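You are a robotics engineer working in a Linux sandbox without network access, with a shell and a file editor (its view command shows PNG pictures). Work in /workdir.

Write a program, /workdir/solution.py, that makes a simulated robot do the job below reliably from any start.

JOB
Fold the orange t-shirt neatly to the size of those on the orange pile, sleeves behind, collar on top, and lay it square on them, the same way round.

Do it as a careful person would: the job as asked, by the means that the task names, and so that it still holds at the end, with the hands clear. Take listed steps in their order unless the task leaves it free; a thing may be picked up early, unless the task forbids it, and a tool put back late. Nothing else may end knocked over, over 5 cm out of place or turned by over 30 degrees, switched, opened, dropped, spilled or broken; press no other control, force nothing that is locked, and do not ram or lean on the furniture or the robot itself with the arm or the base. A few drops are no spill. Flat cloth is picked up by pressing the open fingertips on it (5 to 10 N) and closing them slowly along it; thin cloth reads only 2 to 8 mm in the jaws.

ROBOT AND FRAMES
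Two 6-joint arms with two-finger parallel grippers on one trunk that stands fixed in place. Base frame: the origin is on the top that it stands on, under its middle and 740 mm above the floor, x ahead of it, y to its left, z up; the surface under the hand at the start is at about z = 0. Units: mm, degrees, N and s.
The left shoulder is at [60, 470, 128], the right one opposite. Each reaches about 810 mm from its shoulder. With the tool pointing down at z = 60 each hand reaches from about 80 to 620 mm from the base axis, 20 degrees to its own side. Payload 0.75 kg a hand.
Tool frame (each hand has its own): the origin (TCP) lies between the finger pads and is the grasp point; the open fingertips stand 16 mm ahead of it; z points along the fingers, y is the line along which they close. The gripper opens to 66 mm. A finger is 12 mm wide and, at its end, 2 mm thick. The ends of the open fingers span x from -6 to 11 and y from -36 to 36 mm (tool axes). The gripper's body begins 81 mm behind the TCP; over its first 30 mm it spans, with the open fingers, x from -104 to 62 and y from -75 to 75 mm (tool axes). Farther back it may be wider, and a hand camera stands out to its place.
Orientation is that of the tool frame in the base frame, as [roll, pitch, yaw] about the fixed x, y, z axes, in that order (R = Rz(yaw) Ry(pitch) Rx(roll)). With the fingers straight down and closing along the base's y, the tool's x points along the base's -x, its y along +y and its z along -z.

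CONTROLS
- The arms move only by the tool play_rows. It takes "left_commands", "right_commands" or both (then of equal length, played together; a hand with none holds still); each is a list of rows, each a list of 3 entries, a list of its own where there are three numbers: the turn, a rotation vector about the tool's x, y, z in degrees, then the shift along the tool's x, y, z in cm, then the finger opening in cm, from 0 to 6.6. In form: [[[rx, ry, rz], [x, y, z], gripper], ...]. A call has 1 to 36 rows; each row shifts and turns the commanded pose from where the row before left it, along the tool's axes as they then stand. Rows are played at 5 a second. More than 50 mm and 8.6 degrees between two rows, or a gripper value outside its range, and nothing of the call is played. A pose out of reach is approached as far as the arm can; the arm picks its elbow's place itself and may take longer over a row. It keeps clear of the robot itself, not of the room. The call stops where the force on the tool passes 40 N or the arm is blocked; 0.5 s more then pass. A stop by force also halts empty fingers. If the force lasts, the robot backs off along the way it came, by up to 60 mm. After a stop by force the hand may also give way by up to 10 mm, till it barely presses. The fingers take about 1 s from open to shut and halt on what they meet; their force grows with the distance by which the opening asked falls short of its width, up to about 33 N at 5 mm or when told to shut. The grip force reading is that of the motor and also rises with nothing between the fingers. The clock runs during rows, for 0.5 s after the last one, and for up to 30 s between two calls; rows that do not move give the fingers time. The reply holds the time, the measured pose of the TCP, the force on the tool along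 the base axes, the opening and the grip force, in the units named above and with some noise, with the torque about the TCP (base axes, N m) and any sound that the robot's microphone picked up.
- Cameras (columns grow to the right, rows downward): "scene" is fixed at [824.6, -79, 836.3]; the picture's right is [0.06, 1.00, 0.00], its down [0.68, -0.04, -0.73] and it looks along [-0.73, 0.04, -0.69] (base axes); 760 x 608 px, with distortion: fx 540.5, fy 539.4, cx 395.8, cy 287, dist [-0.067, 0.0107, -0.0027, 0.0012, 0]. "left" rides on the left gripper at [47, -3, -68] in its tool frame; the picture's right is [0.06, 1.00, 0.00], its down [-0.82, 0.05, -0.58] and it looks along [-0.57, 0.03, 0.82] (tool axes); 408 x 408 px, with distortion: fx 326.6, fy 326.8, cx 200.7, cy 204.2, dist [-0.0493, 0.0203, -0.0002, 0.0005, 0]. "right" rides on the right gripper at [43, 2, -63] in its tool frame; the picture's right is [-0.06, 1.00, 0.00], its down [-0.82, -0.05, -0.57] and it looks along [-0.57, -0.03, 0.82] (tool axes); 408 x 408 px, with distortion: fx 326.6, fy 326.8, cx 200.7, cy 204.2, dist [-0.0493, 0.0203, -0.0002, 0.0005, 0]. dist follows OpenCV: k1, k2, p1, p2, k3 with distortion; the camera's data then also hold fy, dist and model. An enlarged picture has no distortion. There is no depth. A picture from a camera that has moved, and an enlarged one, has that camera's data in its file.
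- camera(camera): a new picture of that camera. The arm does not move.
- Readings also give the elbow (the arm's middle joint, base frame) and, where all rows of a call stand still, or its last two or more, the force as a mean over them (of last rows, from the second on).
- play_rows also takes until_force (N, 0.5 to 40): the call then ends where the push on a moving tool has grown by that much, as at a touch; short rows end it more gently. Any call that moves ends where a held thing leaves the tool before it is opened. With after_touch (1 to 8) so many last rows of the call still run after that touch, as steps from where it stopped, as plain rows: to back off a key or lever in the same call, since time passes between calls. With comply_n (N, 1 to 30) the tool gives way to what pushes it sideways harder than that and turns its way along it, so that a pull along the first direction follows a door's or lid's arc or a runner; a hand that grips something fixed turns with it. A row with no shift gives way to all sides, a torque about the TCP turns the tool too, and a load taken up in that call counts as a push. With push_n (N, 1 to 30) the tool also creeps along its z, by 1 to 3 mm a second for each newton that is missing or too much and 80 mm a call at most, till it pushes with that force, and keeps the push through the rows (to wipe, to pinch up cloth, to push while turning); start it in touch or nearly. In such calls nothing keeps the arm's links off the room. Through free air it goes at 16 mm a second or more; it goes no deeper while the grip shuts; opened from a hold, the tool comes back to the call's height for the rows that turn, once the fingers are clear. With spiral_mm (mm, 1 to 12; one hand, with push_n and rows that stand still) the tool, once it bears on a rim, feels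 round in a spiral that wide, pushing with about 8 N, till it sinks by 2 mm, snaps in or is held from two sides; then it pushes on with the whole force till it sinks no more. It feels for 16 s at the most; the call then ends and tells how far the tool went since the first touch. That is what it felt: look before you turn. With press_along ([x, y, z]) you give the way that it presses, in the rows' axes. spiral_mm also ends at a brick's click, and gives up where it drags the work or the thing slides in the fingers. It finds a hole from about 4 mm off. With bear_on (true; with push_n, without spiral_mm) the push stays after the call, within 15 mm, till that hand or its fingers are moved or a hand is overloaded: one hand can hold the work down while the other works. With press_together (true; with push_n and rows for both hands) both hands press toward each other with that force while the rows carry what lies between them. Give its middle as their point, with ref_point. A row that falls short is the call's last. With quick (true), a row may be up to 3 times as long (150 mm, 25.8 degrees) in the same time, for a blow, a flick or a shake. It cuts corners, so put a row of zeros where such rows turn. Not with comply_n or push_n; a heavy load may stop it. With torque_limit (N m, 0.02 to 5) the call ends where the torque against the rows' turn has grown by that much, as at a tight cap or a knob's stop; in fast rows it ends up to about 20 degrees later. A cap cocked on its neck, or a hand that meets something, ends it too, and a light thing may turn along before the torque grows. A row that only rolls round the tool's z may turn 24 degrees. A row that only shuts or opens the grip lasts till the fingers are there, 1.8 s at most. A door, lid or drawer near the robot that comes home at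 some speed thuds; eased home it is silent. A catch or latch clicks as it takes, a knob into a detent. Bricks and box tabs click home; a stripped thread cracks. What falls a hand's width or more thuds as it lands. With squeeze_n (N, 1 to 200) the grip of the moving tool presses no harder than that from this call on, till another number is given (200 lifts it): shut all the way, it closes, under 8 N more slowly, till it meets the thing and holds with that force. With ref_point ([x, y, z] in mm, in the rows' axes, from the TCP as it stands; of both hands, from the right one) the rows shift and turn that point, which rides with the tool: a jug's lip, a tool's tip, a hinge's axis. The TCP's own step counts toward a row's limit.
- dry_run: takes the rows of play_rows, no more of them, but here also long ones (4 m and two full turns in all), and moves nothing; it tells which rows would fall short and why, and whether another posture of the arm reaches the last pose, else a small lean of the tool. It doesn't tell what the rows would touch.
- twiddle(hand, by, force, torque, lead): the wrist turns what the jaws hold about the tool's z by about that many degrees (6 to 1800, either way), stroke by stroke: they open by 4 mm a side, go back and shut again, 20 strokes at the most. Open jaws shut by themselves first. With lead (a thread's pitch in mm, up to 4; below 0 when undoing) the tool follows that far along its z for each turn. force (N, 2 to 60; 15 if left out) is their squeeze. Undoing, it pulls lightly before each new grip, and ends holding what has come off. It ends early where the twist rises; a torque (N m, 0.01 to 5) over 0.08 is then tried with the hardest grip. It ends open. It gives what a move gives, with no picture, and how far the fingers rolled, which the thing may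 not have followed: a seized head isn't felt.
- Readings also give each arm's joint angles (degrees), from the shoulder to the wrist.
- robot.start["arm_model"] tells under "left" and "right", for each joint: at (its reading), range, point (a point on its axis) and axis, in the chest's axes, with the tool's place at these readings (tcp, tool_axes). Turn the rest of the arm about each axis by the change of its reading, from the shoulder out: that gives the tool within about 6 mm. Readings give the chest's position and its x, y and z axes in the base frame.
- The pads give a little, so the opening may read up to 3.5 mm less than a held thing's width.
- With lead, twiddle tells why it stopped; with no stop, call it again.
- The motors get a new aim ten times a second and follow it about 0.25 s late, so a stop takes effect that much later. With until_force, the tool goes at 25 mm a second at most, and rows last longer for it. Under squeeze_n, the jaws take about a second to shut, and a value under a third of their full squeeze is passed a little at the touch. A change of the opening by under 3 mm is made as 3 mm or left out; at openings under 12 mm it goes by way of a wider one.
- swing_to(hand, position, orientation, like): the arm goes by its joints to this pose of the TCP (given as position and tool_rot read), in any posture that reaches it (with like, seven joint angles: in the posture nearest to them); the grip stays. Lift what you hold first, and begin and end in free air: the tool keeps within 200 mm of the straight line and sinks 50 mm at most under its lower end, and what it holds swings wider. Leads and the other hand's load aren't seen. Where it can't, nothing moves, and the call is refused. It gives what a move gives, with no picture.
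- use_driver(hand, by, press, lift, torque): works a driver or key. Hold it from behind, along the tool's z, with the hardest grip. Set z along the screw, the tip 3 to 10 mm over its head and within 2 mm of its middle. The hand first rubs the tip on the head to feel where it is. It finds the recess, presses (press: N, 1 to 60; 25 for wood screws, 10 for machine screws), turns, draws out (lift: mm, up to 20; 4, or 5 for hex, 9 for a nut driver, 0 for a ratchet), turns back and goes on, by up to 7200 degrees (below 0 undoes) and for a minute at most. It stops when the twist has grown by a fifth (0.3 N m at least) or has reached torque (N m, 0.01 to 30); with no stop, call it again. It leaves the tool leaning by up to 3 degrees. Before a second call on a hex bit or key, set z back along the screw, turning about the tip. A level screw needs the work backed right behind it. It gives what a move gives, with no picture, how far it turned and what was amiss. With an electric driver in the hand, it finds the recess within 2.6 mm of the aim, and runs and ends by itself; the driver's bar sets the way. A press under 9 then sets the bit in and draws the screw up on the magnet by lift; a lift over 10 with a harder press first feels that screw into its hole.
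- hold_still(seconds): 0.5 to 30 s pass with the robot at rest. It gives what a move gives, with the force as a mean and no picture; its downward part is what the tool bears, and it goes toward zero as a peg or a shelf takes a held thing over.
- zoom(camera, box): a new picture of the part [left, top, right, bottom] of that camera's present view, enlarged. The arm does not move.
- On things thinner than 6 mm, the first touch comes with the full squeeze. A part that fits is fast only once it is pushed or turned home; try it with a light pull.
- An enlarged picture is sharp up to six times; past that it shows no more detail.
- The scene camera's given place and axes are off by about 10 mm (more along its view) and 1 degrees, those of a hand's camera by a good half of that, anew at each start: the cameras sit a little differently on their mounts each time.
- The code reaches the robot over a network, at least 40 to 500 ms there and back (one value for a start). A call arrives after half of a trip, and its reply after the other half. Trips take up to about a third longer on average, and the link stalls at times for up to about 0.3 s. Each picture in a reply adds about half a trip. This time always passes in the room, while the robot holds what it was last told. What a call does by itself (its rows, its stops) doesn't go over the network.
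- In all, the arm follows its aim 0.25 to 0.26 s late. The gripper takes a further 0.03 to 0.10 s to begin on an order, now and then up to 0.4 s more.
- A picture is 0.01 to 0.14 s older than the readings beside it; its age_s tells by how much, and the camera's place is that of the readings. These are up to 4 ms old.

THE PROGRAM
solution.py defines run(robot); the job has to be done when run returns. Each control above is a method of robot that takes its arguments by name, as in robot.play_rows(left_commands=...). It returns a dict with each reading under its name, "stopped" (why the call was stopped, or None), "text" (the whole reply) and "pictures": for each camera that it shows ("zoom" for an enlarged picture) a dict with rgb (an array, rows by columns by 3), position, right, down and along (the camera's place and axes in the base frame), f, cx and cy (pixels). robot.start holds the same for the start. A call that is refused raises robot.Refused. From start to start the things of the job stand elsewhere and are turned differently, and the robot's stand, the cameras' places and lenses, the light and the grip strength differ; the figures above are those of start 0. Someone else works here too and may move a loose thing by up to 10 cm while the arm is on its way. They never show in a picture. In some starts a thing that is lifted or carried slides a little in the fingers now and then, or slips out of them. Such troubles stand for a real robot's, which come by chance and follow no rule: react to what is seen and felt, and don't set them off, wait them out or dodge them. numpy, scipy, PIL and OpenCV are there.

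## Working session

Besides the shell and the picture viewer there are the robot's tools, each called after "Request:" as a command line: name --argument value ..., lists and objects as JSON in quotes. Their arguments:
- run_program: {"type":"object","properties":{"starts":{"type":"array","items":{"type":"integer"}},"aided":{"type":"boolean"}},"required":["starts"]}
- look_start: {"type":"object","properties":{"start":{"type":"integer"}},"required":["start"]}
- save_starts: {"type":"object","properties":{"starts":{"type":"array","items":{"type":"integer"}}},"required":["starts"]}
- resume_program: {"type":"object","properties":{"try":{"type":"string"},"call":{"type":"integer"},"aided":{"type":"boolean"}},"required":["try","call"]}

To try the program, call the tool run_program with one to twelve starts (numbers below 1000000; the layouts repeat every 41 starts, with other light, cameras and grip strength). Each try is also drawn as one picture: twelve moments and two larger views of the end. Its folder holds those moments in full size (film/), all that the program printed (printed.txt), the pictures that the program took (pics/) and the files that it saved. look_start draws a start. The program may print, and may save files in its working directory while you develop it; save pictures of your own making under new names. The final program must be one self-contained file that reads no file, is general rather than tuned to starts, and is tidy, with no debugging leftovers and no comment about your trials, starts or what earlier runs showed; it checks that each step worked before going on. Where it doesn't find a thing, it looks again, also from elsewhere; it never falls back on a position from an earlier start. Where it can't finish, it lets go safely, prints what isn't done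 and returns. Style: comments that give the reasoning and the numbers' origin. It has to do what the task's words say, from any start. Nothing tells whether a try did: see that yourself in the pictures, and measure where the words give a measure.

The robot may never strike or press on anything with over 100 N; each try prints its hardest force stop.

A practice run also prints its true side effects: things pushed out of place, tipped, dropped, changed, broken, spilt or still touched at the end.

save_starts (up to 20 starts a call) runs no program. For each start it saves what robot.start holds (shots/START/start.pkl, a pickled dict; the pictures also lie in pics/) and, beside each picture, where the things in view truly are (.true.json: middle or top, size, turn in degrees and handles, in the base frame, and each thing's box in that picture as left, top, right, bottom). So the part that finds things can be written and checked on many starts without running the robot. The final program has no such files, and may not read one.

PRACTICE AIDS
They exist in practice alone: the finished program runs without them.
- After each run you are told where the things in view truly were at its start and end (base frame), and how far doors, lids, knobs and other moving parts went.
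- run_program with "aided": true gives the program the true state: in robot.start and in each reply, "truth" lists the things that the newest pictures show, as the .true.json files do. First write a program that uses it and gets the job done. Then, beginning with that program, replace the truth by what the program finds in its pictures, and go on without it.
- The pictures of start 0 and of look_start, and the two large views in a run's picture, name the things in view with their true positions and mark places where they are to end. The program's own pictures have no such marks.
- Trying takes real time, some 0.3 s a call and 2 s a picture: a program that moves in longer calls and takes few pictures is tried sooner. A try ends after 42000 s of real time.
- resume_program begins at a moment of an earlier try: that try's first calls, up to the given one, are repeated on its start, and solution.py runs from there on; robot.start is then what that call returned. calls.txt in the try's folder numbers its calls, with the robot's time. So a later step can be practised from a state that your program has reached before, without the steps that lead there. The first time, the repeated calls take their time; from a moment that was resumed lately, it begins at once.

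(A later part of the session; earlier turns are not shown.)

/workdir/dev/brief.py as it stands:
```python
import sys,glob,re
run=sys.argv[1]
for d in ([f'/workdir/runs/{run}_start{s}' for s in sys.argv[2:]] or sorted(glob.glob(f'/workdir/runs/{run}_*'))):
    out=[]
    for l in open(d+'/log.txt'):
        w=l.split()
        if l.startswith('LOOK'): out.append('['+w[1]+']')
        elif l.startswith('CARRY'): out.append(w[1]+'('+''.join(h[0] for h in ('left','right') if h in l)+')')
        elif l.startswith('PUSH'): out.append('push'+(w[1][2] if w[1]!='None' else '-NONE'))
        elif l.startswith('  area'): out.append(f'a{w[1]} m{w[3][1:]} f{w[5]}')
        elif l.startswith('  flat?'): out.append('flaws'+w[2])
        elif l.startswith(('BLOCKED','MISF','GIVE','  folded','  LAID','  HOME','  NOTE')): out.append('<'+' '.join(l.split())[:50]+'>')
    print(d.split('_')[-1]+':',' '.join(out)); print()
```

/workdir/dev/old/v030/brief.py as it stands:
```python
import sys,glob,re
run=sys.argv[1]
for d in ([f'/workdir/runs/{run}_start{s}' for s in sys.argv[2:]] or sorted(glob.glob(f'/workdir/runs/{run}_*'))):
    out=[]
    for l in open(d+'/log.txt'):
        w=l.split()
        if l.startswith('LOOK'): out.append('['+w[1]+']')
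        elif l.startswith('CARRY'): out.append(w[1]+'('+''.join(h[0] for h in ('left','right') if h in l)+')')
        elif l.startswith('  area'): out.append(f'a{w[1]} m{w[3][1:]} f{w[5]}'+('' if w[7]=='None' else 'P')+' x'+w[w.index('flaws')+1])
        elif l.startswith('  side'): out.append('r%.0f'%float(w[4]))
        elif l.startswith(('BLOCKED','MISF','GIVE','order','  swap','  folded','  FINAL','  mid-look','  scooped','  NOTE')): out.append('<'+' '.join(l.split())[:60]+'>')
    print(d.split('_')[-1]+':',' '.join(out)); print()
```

```bash
cd /workdir; ls; ls runs | tail -20
```

```text
__pycache__
dev
pics
runs
shots
solution.py
start0
031_start35
031_start5
031_start8
031_start9
032_start0
032_start1
032_start2
033_start2
034_start10
034_start13
034_start15
034_start16
034_start18
034_start19
034_start21
034_start25
034_start3
034_start4
034_start6
034_start7
```

```bash
cd /workdir/dev; cat m.py
```

```text
# ---------------------------------------------------------------------------
# The job
# ---------------------------------------------------------------------------

PILE_TOP = 42.0
FOLDED_Z, FOLDED_TOP = 15.0, 36.0  # the height of a folded shirt's outline, and of its top
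FLAT_ENOUGH = 24.0                 # mm of flaws that the folds hide
SIZE_MM, STRAY_MM = 22.0, 14.0     # the job allows 25 mm for size and edges and 15 for what sticks out
HOME_MM, HOME_DEGREES = 20.0, 9.0  # the pile is back in its place; well inside what the job allows
PILE_SPARE = 220.0                 # the table goes on this far beyond the middle of a pile
ROUNDS, GRIPS = 6, 70              # how often the folding is begun, and cloth is gripped, at the most


class GiveUp(Exception):
    """The job cannot be finished."""


class Misfolded(Exception):
    """The shirt has to be spread anew."""


class Job:
    def __init__(self, robot):
        self.arms = Arms(robot)
        self.eyes = Eyes(robot, self.arms)
        self.folds = Folds()
        self.pile = self.room = self.far_edge = None
        self.home = None               # where the pile lay before it was first pushed
        self.table = self.mask = None  # the newest map of the shirt, and where it covers the table, if it does
        self.grips_left = GRIPS
        self.looks = 0  #D

    # --- Finding things

    def survey(self):
        """A map of all the table in front of the robot."""
        x, y = GRID[..., 0], GRID[..., 1]
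        front = (x > 0) & (x < 700) & (np.abs(y) < 520) & (TO_ROBOT > 30)
        self.arms.go_park()
        table = TableMap([self.eyes.take('scene')], z=FEATURE_Z)
        return self.eyes.fill(table, lambda seen: front | grown(seen.orange, 30), 8)

    def calibrate(self):
        """Finds the joints' and cameras' errors from many views of the cloth, then the pile and the
        table's edge. Returns the shirt's outline."""
        for seed in range(4):
            table = self.survey()
            centres = [middle_of(mask) for mask in pieces(table.orange, neck=35)]
            views = list(table.views)
            for hand in HANDS if centres else ():
                self.arms.go_park(other(hand))
                views += self.eyes.varied_views(hand, centres, 9 + 2 * seed, 7 * seed)
            pairs = matched_rays(views, centres)
            if not pairs:
                continue
            errors, gaps = fit_errors(views, pairs)
            log('calibrated', len(gaps), np.median(gaps), errors)  #D
            # A good fit has thousands of pairs of rays, which meet within a millimetre.
            if len(gaps) < 600 or np.median(gaps) > 1.5:
                continue
            self.eyes.errors = errors
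            self.arms.offset = {hand: errors[hand][:6] for hand in HANDS}
            views = [view.correct(errors) for view in views]
            pile, others = find_pile(TableMap(views, z=FEATURE_Z))
            if pile and others:
                self.far_edge = TableMap(views, z=0.0).far_edge()
                pile.top = PILE_TOP
                self.set_pile(pile)
                return outline(others[0])
        raise GiveUp('the pile and the loose shirt were not both found')

    def set_pile(self, pile):
        if self.home is None:
            FREE_Y[:] = np.percentile([*FREE_Y, pile.centre[1] + np.sign(pile.centre[1]) * (PILE_SPARE + WALL_GAP)], [0, 100])
        self.pile, self.room = pile, Room(pile, self.far_edge)
        log('pile', pile.pose, '%.0f x %.0f' % (pile.width, pile.length), 'edge', self.far_edge, self.true_pile())  #D

    def true_pile(self):  #D
        return [np.array([*t['centre'][:2], wrap(t['yaw'] + 90.0)]) for t in self.arms.reply.get('truth', []) if 'folded' in t['name']]  #D

    def see_stack(self, expected, shirt=None):
        """The stack that is nearest to where it is expected, and its mask. shirt: a mask to leave out."""
        near = polygon_mask(expected.corners(margin=30))
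        off_shirt = np.ones_like(near) if shirt is None else ~grown(shirt, 8)
        self.arms.go_park()
        table = TableMap(z=expected.top - 10)
        for region, squarest in ((near, 0.7), (self.room.to_edge > 0, 0.7), (near, 0.0)):
            self.eyes.fill(table, lambda seen: (region | grown(seen.orange & off_shirt, 20)) & (TO_ROBOT > 20), 4)
            found = [mask for mask in pieces(table.orange & off_shirt, neck=35) if squareness(mask) > squarest]
            if found:
                self.note('pile', table, centre=expected.centre)  #D
                mask = min(found, key=lambda mask: distance(middle_of(mask), expected.centre))
                shown = print_place(table, mask)
                return Stack.around(mask, shown[1] if shown else expected.up, expected.top), mask
        raise GiveUp('the pile is not to be seen')

    def measure_pile(self, expected):
        """Finds the pile anew, from straight above."""
        seen, _ = self.see_stack(expected, self.mask)
        log('  seen', seen.pose, '%.0f x %.0f' % (seen.width, seen.length), 'expected', expected.pose)  #D
        self.set_pile(seen if self.home is None else expected.at(seen.pose))

    def note(self, tag, table, **more):  #D
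        self.looks += 1  #D
        dump('look%02d' % self.looks, dict(views=[v.__dict__ for v in table.views], pile=self.pile.__dict__, home=self.home and self.home.__dict__, free=FREE_Y, edge=self.far_edge, errors=self.eyes.errors, truth=self.arms.reply.get('truth'), commanded=self.arms.commanded, clock=self.arms.reply['clock'], marks=getattr(self, 'marks', []), tag=tag, z=table.z, **more))  #D
        log('LOOK', self.looks, tag, len(table.views), 't', self.arms.reply['clock'], time.strftime('%H:%M'), [(t['centre'], t.get('top_z'), t.get('lies_open')) for t in self.arms.reply.get('truth', []) if 'neck' in t])  #D

    def find_shirt(self, expected, z=CLOTH_Z):
        """Maps the shirt, which is expected round these points of the table. Tells whether it was seen."""
        near = grown(hull_of(expected), 20)
        off_pile = ~polygon_mask(self.pile.corners(margin=14))
        free = (self.room.to_things > 10) & (self.room.to_edge > -40)
        self.arms.go_park()
        table = TableMap(z=z, pile=self.pile)
        for region in (near, free):
            self.eyes.fill(table, lambda seen: free & (region | grown(seen.orange & off_pile, 30)), 6)
            if found := pieces(table.orange & off_pile):
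                self.table, self.mask = table, found[0]
                self.note(getattr(self, 'tag', ''), table)  #D
                return True
        return False

    def look(self, expected, z=CLOTH_Z):
        if not self.find_shirt(expected, z):
            raise GiveUp('the shirt is not to be seen')

    # --- Handling

    def attempt(self, moves, carry):
        """Runs moves, which grip, carry and let go; lets go whatever happens. Tells whether all went as planned."""
        self.grips_left -= 1
        if self.grips_left < 0:
            raise GiveUp('too many tries')
        log('CARRY', self.tag, '%.2f' % carry.strain, {h: (w[0, :4], w[-1, :4]) for h, w in carry.ways.items()})  #D
        self.marks = [w[i, :2] for w in carry.ways.values() for i in (0, -1)]  #D
        try:
            moves(self.arms, carry)
            return True
        except Blocked as trouble:
            log('BLOCKED', trouble)  #D
            release(self.arms, list(carry.paths), min(carry.opening - 16, 40))
            return False

    def carry_out(self, carry, z=CLOTH_Z):
        """Pinches, carries, lets go and looks."""
        done = self.attempt(pinch_and_carry, carry)
        self.look(carry.footprint if done and carry.footprint is not None else outline(self.mask), z)
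        return done

    # --- The pile

    def slide_pile(self, arrived, plan_haul, most):
        """Pushes the pile, and looks after each push, until arrived(pile). Tells whether it did."""
        if self.home is None and not arrived(self.pile):
            # Someone may have moved it since it was found; its place is where it lies now.
            self.measure_pile(self.pile)
        haul = None
        for _ in range(most):
            if arrived(self.pile):
                return True
            self.home = self.home or self.pile
            t0 = time.time()  #D
            haul = haul or plan_haul()
            carry = haul.next_push(self.pile)
            log('PUSH', carry and list(carry.paths), '%.1f s' % (time.time() - t0))  #D
            if carry is None:
                return False
            try:
                push(self.arms, carry)
            except Blocked as trouble:
                log('BLOCKED', trouble)  #D
                let_go(self.arms, list(carry.paths), FULLY_OPEN)
            self.measure_pile(self.pile.at(carry.leads_to))
        return arrived(self.pile)

    def off_home(self, poses):
        """Below 1 where the pile is back in its place."""
        return np.maximum(distance(poses[..., :2], self.home.centre) / HOME_MM,
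                          np.abs(wrap(poses[..., 2] - self.home.pose[2])) / HOME_DEGREES)

    def haul_home(self, shirt=None):
        return Haul(self.room, self.pile, shirt, lambda poses: np.where(self.off_home(poses) < 0.9, self.off_home(poses), np.inf))

    def haul_to(self, stack):
        """To where the folded shirt can be laid on the pile, with the way home in mind."""
        home = self.haul_home()
        return Haul(self.room, self.pile, stack, lambda poses: transfer_costs(stack, self.pile, poses) + home.remaining(poses) / 2)

    def make_room(self):
        """Slides the pile off the place where the shirt is to lie flat."""
        place = fold_place(self.room)
        to_shirt = signed_distance(hull_of(place.unfolded(PATTERN)))

        def gaps(poses):
            return map_value(to_shirt, placed(self.pile.rim(), poses[..., :2], directions_of(poses[..., 2]))).min(-1)

        def haul_aside():
            onward = self.haul_to(folded_at(place, self.pile))
            return Haul(self.room, self.pile, box_round(self.mask), lambda poses: np.where(
                gaps(poses) > 24, onward.remaining(poses) + np.maximum(60 - gaps(poses), 0) / 40, np.inf))

        self.slide_pile(lambda pile: gaps(pile.pose) > 14, haul_aside, most=8)

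    def return_pile(self):
        if self.home is None:
            return
        self.slide_pile(lambda pile: self.off_home(pile.pose) < 1.25, lambda: self.haul_home(box_round(self.mask)), most=18)
        log('  HOME', '%.2f' % self.off_home(self.pile.pose), self.home.pose, self.pile.pose)  #D
        if self.off_home(self.pile.pose) > 2:
            raise GiveUp('the pile is not back in its place')

    # --- Spreading

    def spread(self):
        """Lays the shirt out until it is flat, front down and where it can be folded. Returns how it lies."""
        last, kinds = None, []
        while True:
            self.make_room()
            marks = [middle_of(mark) if area(mark) > least else None
                     for mark, least in zip(print_marks(self.table, self.mask), (400, 150))]
            kind = kinds[-1] if kinds else None
            if kind == 'hem':
                place = fold_place(self.room)
                flat = tracked(fit_lie(self.mask, [[*place.origin, place.angle]]), self.mask, (1, -1))
                log('  flat? flaws %.0f' % flaws(flat, self.mask), flat.unfolded(np.zeros(2)), flat.angle, marks)  #D
                if marks[0] is not None:
                    last.side = -last.side
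                elif flaws(flat, self.mask) < FLAT_ENOUGH:
                    return flat
            # What has been tried again and again is left out, so that the shirt gets hung up anew.
            worn = {each for each, most in (('hem', 3), ('across', 3), ('cuffs', 3), ('ends', 4), ('missed', 3))
                    if kinds.count(each) >= most}
            carry = None
            if not worn:
                lie = self.folds.lie(self.mask)
                front = facing(lie, marks, kind == 'cuffs' or kind in ('hem', 'across'))
                log('  area %.0f match %.2f front %d marks %s' % (area(self.mask) / 1000, lie.match, front, marks))  #D
                if kind in ('hem', 'across'):
                    carry = self.lay_by_hem(self.hem_again(last), last.side)
                if not carry and lie.match > 0.84:
                    carry = self.lay_by_fit(lie, front)
                if not carry and kinds:
                    carry = self.lay_by_ends()
            if not carry:
                carry, kinds = self.hang(last if kind == 'hang' else None), []
            self.tag = carry.kind  #D
            kinds.append(carry.kind if self.carry_out(carry) else 'missed')
            last = carry

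    def hem_again(self, last):
        """The grips at the hem's corners, which the last lay has left on top and in front; None if they are not there."""
        grips = []
        for released, opposite in zip(last.released, last.released[::-1]):
            aside = unit(released - opposite)
            outward = unit(last.direction + aside)
            corner = corner_near(self.mask, released + 24 * outward, outward)
            if distance(corner, released) > 70:
                return None
            grips.append(corner - HEM_GRIP[0] * last.direction - (HEM - HEM_GRIP)[1] * aside)
        return grips

    def lay_by_hem(self, grips, side):
        """side: toward which side of the grips' line the hands must lead for the front to end down."""
        if grips is None:
            return None
        lays = Lays(grips, 2 * HEM_GRIP[1] + 6, HEM_DROP, (side,), HEM_OPENING)
        return named('hem', lays.onto(fold_place(self.room))) or named('across', lays.crosswise(self.room))

    def lay_by_fit(self, lie, front):
        """The hem's corners make the shirt flat; the cuffs, or a corner and the far cuff, bring them out."""
        def grips(*corners):
            if all(lie.is_free(mirrored(corner, side)) for corner, _, side in corners):
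                return [corner_grip(lie, self.mask, mirrored(corner, side), mirrored(grip, side)) for corner, grip, side in corners]
            return None

        carry = self.lay_by_hem(grips((HEM, HEM_GRIP, 1), (HEM, HEM_GRIP, -1)), front)
        # On a shirt that is nearly flat the cuffs lie tucked under.
        if area(self.mask) > 0.8 * area(PATTERN_DISTANCE < 0):
            return carry
        if not carry and (cuffs := grips((CUFF_TOP, CUFF_GRIP, 1), (CUFF_TOP, CUFF_GRIP, -1))):
            carry = named('cuffs', Lays(cuffs, 2 * CUFF_GRIP[1], CUFF_DROP, (-front,)).anywhere(self.room, by_cuffs=True))
        for side in (1, -1):
            if not carry and (ends := grips((HEM, CORNER_GRIP, side), (CUFF_TOP, CUFF_GRIP, -side))):
                carry = named('ends', Lays(ends, 480.0, ENDS_DROP).anywhere(self.room))
        return carry

    def lay_by_ends(self):
        """Laid in a line, the shirt has a hem corner at one end and the far cuff at the other."""
        ends = farthest_pair(self.mask)
        if distance(*ends) < 455 or area(self.mask) > 0.8 * area(PATTERN_DISTANCE < 0):
            return None
        grips = [tip_near(self.mask, end)[0] for end in ends]
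        apart_now = distance(*grips)
        return named('ends', Lays(grips, max(min(apart_now + 35, 485), apart_now + 5), ENDS_DROP).anywhere(self.room))

    def hang(self, last):
        """Hangs the shirt up by what stands out most; after such a lay that is the end that trailed."""
        points = outline(self.mask)[::4]
        away_from = next(iter(last.ways.values()))[-1, :2] if last else middle_of(self.mask)
        tried = []
        for point in points[np.argsort(-distance(points, away_from))]:
            if all(distance(point, earlier) > 50 for earlier in tried):
                tried.append(point)
                if carry := plan_line(self.room, *tip_near(self.mask, point)):
                    return named('hang', carry)
        raise GiveUp('the shirt is out of reach')

    # --- Folding

    def fold_side(self, lie, side, open_sides, shift):
        """Folds one side onto the back, shift farther out than usual. Returns the Lie, which may have moved."""
        def line_at(x):
            return self.pile.width / 2 + SIDE_SPARE + shift - HEM_TAPER * (SLEEVE_X - x) / (SLEEVE_X - HEM_BITE)

        for _ in range(5):
            corner = lie.unfolded(np.array([120.0, side * min(side_edges(lie, self.mask, side, [120])[0] - 25, 130)]))
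            hem_x = 120 - edge_at(self.mask, corner, -lie.up) + HEM_BITE
            stations = np.r_[np.arange(hem_x - 12, 235, 12), np.arange(245.0, 360, 12)]
            over = side_edges(lie, self.mask, side, stations) - line_at(stations) - np.where(stations < 150, 8, 0)
            log('  side', side, 'hem_x %.0f' % hem_x, lie.unfolded(np.zeros(2)), '%.1f' % lie.angle, 'over', over.round())  #D
            grips = []
            for part, usual in ((stations < 240, hem_x), (stations > 240, SLEEVE_X)):
                if over[part].max() > STICKS_OUT:
                    x = usual if np.interp(usual, stations, over) > 0.6 * over[part].max() else stations[part][over[part].argmax()]
                    reach = side_edges(lie, self.mask, side, [x])[0]
                    # A small flap springs back unless it is taken well over.
                    grips.append((x, reach, min(2 * line_at(x) + SIDE_LOOP - max(reach, HEM[1] * (reach > 130)), reach - 65)))
            if not grips:
                return lie
            carry = plan_side_fold(lie, side, grips) or plan_side_fold(lie, side, grips[-1:])
            if carry is None:
                break
            self.tag = 'side%+d' % side  #D
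            log('  grips', np.array(grips))  #D
            self.carry_out(carry)
            lie = tracked(lie, self.mask, open_sides)
        raise Misfolded

    def fold(self, lie):
        """Folds both sides onto the back and the collar's half over the hem."""
        # A fold draws the shirt toward its side, so the side that is nearer to the middle goes first.
        first = -1 if lie.unfolded(np.zeros(2))[1] > 0 else 1
        lie = self.fold_side(lie, first, (-first,), 0.0)
        narrow = self.pile.width / 2 + SIDE_SPARE - side_edges(lie, self.mask, first, [250, 300, 350]).mean()
        lie = self.fold_side(lie, -first, (), np.clip(0.7 * narrow, -10, 10))
        for _ in range(3):
            lie = along_strip(lie, self.mask)
            feet = [lie.unfolded(np.array([200.0, side * SHOULDER_Y])) for side in (1, -1)]
            lengths = [edge_at(self.mask, foot, lie.up) for foot in feet]
            log('  shoulders', lengths, lie.unfolded(np.zeros(2)), lie.angle, [side_edges(lie, self.mask, s, [50, 120, 190, 250, 300, 350, 390]) for s in (1, -1)])  #D
            carry = min(lengths) > 185 and plan_cross_fold(
                lie, [foot + length * lie.up for foot, length in zip(feet, lengths)], self.pile.length)
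            if not carry:
                break
            self.tag = 'cross'  #D
            carry.footprint = folded_at(lie, self.pile).corners()
            if self.carry_out(carry, FOLDED_Z):
                return
        raise Misfolded

    def folded_shirt(self, lenience):
        """The folded shirt on the table, if it is neat: of the pile's size, the print in its middle."""
        stack = printed_stack(self.table, self.mask)
        if stack is None:
            raise Misfolded
        off_middle = stack.local(print_place(self.table, self.mask)[0])[1]
        flaw = max(np.abs([stack.width - self.pile.width, stack.length - self.pile.length, off_middle]).max() / SIZE_MM,
                   sticking_out(stack, self.mask) / STRAY_MM)
        log('  folded %.0f x %.0f sticks %.0f square %.2f flaw %.2f' % (stack.width, stack.length, sticking_out(stack, self.mask), squareness(self.mask), flaw), stack.pose, 'print', stack.local(print_place(self.table, self.mask)[0]))  #D
        planned = folded_at(fold_place(self.room), self.pile)
        if flaw > lenience or distance(stack.corners(), planned.corners()).max() > 100:
            raise Misfolded
        stack.top = FOLDED_TOP
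        return stack

    # --- Onto the pile

    def put_on_pile(self, stack, lenience):
        """Brings the pile within reach and lays the folded shirt on it. Tells whether it lies well there."""
        def planned(pile):
            return plan_transfer(stack, self.mask, pile)

        self.measure_pile(self.pile)
        # Farther to the side the far arm is stretched and lays the shirt down less exactly.
        self.slide_pile(lambda pile: abs(pile.centre[1]) < 130 and planned(pile), partial(self.haul_to, stack), most=14)
        carry = planned(self.pile)
        if carry is None:
            raise GiveUp('the pile cannot be brought within reach of both hands')
        self.tag = 'transfer'  #D
        done = self.attempt(transfer, carry)
        higher = self.pile.at(self.pile.pose)
        higher.top += FOLDED_TOP
        laid, mask = self.see_stack(higher)
        edges = np.abs(self.pile.local(laid.centre)) + np.abs([laid.length - higher.length, laid.width - higher.width]) / 2
        flaw = max(edges.max() / SIZE_MM, sticking_out(laid, mask) / (STRAY_MM + 5), abs(wrap(laid.pose[2] - higher.pose[2])) / 8)
        log('  LAID flaw %.2f %.0f x %.0f sticks %.0f' % (flaw, laid.width, laid.length, sticking_out(laid, mask)), self.pile.local(laid.centre), '%.1f' % wrap(laid.pose[2] - higher.pose[2]))  #D
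        if done and flaw < lenience:
            self.mask = None
            self.set_pile(higher.at(laid.pose))
            return True
        self.home = self.home or self.pile
        if done or not self.find_shirt(np.vstack([stack.corners(), outline(mask)]), FOLDED_Z):
            self.take_off_pile()
        self.measure_pile(self.pile)
        return False

    def take_off_pile(self):
        """Lifts the shirt off the pile by a shoulder, and lays it on the table."""
        for side in (1, -1):
            shoulder = self.pile.point(np.array([self.pile.length / 2 - 45, side * 50.0]))
            if carry := plan_line(self.room, shoulder, heading(self.pile.up) + 90, self.pile.top + 8):
                self.tag = 'off'  #D
                self.attempt(pinch_and_carry, carry)
                if self.find_shirt(carry.footprint):
                    return
        self.mask = None
        raise GiveUp('the shirt does not lie neatly on the pile')

    def fold_onto_pile(self):
        self.look(self.calibrate())
        # In the last round a nearly neat shirt on the pile is better than none.
        for lenience in [1.0] * (ROUNDS - 1) + [1.5]:
            with suppress(Misfolded):
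                self.fold(self.spread())
                while not self.put_on_pile(self.folded_shirt(lenience), lenience):
                    continue
                if lenience > 1:
                    print('The shirt is on the pile, but may not be quite neat.')
                return
            log('MISFOLDED')  #D
        raise GiveUp('the shirt would not fold neatly')


def named(kind, carry):
    if carry:
        carry.kind = kind
    return carry


def run(robot):
    job = Job(robot)
    job.grips_left = 24  #D
    global CROSS_ARC  #D
    if int(__import__('os').getcwd().split('start')[-1]) in (4, 7, 13, 16, 19, 21): CROSS_ARC = CROSS_LOW  #D
    for step in (job.fold_onto_pile, job.return_pile):
        try:
            step()
        except GiveUp as reason:
            log('GIVE UP', reason)  #D
            print('Not done:', reason)
    job.arms.go_park()
```

```bash
cd /workdir/dev; python brief.py 034 6 7 19 21 2>&1 | cut -c1-220 | head -220
```

```text
start6: [1] [2] pushr [3] a30 m.57 f1 hang(l) [4] a46 m.62 f-1 hang(l) [5] a49 m.65 f1 ends(lr) [6] a76 m.87 f-1 ends(lr) [7] a102 m.95 f-1 cuffs(lr) [8] a108 m.96 f-1 across(lr) [9] a96 m.91 f-1 hem(lr) [10] flaws9 side

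start7: [1] [2] pushr [3] pushl [4] pushr [5] pushr [6] pushr [7] a29 m.45 f1 hang(l) [8] a44 m.58 f1 hang(l) [9] a56 m.72 f-1 ends(lr) [10] a103 m.94 f-1 cuffs(lr) [11] a111 m.97 f-1 across(lr) [12] a94 m.86 f-1 hem(lr)

start19: [1] [2] pushr [3] pushr [4] pushr [5] pushr [6] a30 m.47 f1 hang(l) [7] a46 m.63 f-1 hang(l) [8] a46 m.62 f-1 hang(l) [9] a45 m.61 f-1 hang(l) [10] a50 m.70 f1 ends(lr) [11] a46 m.60 f-1 ends(lr) [12] a47 m.62 f

start21: [1] a30 m.57 f1 hang(r) [2] a44 m.61 f1 hang(r) [3] a47 m.63 f-1 ends(lr) [4] a95 m.95 f1 cuffs(lr) [5] a108 m.94 f-1 hem(lr) [6] flaws4 side+1(lr) [7] side-1(lr) [8] cross(lr) [9] <MISFOLDED> a34 m.58 f-1 hang(
```

```bash
cd /workdir; for s in 3 4 10 13 15 16 18 25 6 7 19 21; do echo "== $s"; grep -E "folded|LAID|HOME|BLOCKED|MISFOLDED|GIVE|flat\?" runs/034_start$s/log.txt | cut -c1-170; done; cat dev/big.py; cat dev/brief.py
```

```text
== 3
  flat? flaws 2 [127.4   0.7] 0.9231593419261108 [None, None]
  folded 178 x 208 sticks 4 square 0.94 flaw 0.46 [ 199.     0.1 -179.1] print [-27.8  -3.3]
  LAID flaw 0.64 175 x 207 sticks 6 [ 5.8 -9.3] 2.9
  HOME 1.22 [301.  364.9 154.2] [325.2 366.9 161.3]
== 4
  flat? flaws 4 [129.4  -6.2] 3.9080937429385307 [None, None]
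  folded 171 x 207 sticks 9 square 0.93 flaw 0.68 [ 191.1   -2.1 -171.6] print [-33.3   1.5]
  LAID flaw 0.74 170 x 212 sticks 5 [14.1 -3.6] 3.8
  HOME 1.03 [402.  335.  179.9] [ 419.8  345.2 -177. ]
== 10
  flat? flaws 2 [105.3   3.2] -1.4532485040067538 [None, None]
  folded 172 x 211 sticks 4 square 0.94 flaw 0.56 [ 182.3   -6.6 -179.3] print [-34.8  -0.4]
  LAID flaw 0.54 169 x 204 sticks 4 [ 5.  -1.3] 2.2
  HOME 0.95 [ 347.1  398.3 -155. ] [ 342.   380.  -151.3]
== 13
  flat? flaws 3 [125.2  -4.3] 3.720473992153775 [None, None]
  folded 182 x 210 sticks 5 square 0.90 flaw 0.33 [ 203.8  -13.1 -175.1] print [-33.1   7. ]
  LAID flaw 0.36 182 x 205 sticks 6 [ 2.1 -1.3] -0.9
  HOME 0.43 [ 410.9  429.7 -174.6] [ 419.4  428.7 -174. ]
== 15
  flat? flaws 3 [135.8  -3.2] 2.149903754369139 [None, None]
  folded 178 x 213 sticks 4 square 0.93 flaw 0.44 [ 201.2   -6.4 -168.4] print [-33.   -3.2]
  LAID flaw 0.39 175 x 230 sticks 4 [-0.4 -4.4] 3.1
  HOME 0.54 [ 358.4  447.8 -178.9] [ 348.4  449.1 -174. ]
== 16
  flat? flaws 5 [108.1   0.5] 1.1151305693757778 [None, None]
  folded 178 x 205 sticks 3 square 0.95 flaw 0.56 [ 189.3   -4.  -174.9] print [-34.4  -1.2]
  LAID flaw 0.63 182 x 210 sticks 4 [10.2  2.7] 1.9
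  HOME 0.65 [380.4 284.6 173.6] [388.6 274.6 177.6]
== 18
  flat? flaws -0 [135.7  -2.4] 0.5518607059010587 [None, None]
  folded 166 x 209 sticks 6 square 0.92 flaw 0.50 [ 200.6  -11.5 -175.8] print [-37.3   0.7]
  LAID flaw 0.55 168 x 207 sticks 4 [ 6.8 -6.7] 3.1
  HOME 1.20 [339.3 405.5 178. ] [ 339.2  400.3 -171.3]
== 25
  flat? flaws 1 [137.3  -7.5] 0.6350047195171776 [None, None]
  folded 199 x 212 sticks 7 square 0.90 flaw 0.82 [ 197.9  -18.2 -179.4] print [-37.2   1.9]
  LAID flaw 0.91 190 x 214 sticks 17 [5.5 5.6] 1.9
  HOME 0.88 [ 141.7 -203.1   -3.8] [ 157.  -211.8   -6.2]
== 6
  flat? flaws 9 [137.1   0.3] 3.133533889210274 [None, None]
MISFOLDED
  flat? flaws 4 [129.1   2.7] 1.435898631469211 [None, None]
MISFOLDED
GIVE UP too many tries
  HOME 0.87 [ 156.9 -276.   -18.4] [ 162.5 -260.7  -26.3]
== 7
  flat? flaws 5 [132.6  -2. ] 0.022831752700003625 [None, None]
MISFOLDED
  flat? flaws -1 [126.2  -2.5] 0.2138157285596376 [None, None]
MISFOLDED
GIVE UP too many tries
  HOME 17.15 [ 182.  -182.8   11.8] [ 390.8 -388.8  166.1]
GIVE UP the pile is not back in its place
== 19
  flat? flaws 5 [125.2 -10.7] 2.4732926816646947 [None, None]
BLOCKED no cloth in the fingers
BLOCKED no cloth in the fingers
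MISFOLDED
GIVE UP too many tries
  HOME 0.70 [ 141.  -208.2   28.4] [ 133.9 -212.5   34.8]
== 21
  flat? flaws 4 [130.   -3.7] 4.219096286127407 [None, None]
MISFOLDED
GIVE UP too many tries
exec(open('/workdir/dev/looks.py').read().split("if __name__")[0])
def fine(f,centre=None,half=270,cell=0.7):
    D=pickle.load(open(f,'rb')); vs=[mkview(d) for d in D['views']]; z=D.get('z',CLOTH_Z)
    if D.get('tag')=='pile':
        centre=D['centre']; z=min(z,55.)
        for t in D['truth'] or []:
            if 'folded' in t['name']: centre=np.array(t['centre'][:2])
    if centre is None:
        _,p,T=load_look(f); o=outline(pieces(T.orange&~polygon_mask(p.corners(14)))[0]); centre=(o.min(0)+o.max(0))/2
    P=lifted(plane_grid((-half,half),(-half,half),cell)+centre,z); acc=0; W=1e-9
    for v in vs:
        r=distance(P,v.position); w=((v.sample(v.unhidden().astype(np.float32),P)>0.99)*((v.position[2]-z)/r)**8*(400/r)**2)**3
        acc=acc+w[...,None]*v.sample(v.rgb,P); W=W+w
    im=show(acc/W[...,None])
    q=lambda p:tuple(int(a) for a in (im.shape[0]-1-(np.array(p[:2])-centre+half)/cell)[::-1])
    for t in D['truth'] or []:
        if 'own_corners' in t:
            for k,c in enumerate(t['own_corners']): cv2.circle(im,q(c),3,(255,0,0) if k<2 else (0,0,255),-1)
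            cv2.circle(im,q(t['neck']),3,(0,160,0),-1)
        if 'folded' in t['name']:
            cv2.polylines(im,[np.int32([q(c) for c in Stack(np.array(t['centre'][:2]),toward(t['yaw']+90.),189,229,0).corners()])],True,(0,255,255) if t['centre'][2]>20 else (0,120,120),1)
    if D.get('tag')!='pile':
        for g in D.get('marks',[]): cv2.drawMarker(im,q(g),(0,0,0),cv2.MARKER_CROSS,8)
    cv2.putText(im,f.split('runs/')[1][:-4].replace('_start',' ').replace('/look',':')+' '+str(D.get('tag')),(3,14),0,.5,(255,0,0),1)
    return im
if __name__=='__main__':
    # big.py cell half cols RUN_startS:look ...
    cell,half,cols=float(sys.argv[1]),float(sys.argv[2]),int(sys.argv[3]); ims=[]
    for a in sys.argv[4:]:
        d,ns=a.split(':')
        for n in ns.split(','): ims.append(fine(f'/workdir/runs/{d}/look{int(n):02d}.pkl',None,half,cell))
    save('/tmp/a.png',tile(ims,cols))
import sys,glob,re
run=sys.argv[1]
for d in ([f'/workdir/runs/{run}_start{s}' for s in sys.argv[2:]] or sorted(glob.glob(f'/workdir/runs/{run}_*'))):
    out=[]
    for l in open(d+'/log.txt'):
        w=l.split()
        if l.startswith('LOOK'): out.append('['+w[1]+']')
        elif l.startswith('CARRY'): out.append(w[1]+'('+''.join(h[0] for h in ('left','right') if h in l)+')')
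        elif l.startswith('PUSH'): out.append('push'+(w[1][2] if w[1]!='None' else '-NONE'))
        elif l.startswith('  area'): out.append(f'a{w[1]} m{w[3][1:]} f{w[5]}')
        elif l.startswith('  flat?'): out.append('flaws'+w[2])
        elif l.startswith(('BLOCKED','MISF','GIVE','  folded','  LAID','  HOME','  NOTE')): out.append('<'+' '.join(l.split())[:50]+'>')
    print(d.split('_')[-1]+':',' '.join(out)); print()
```

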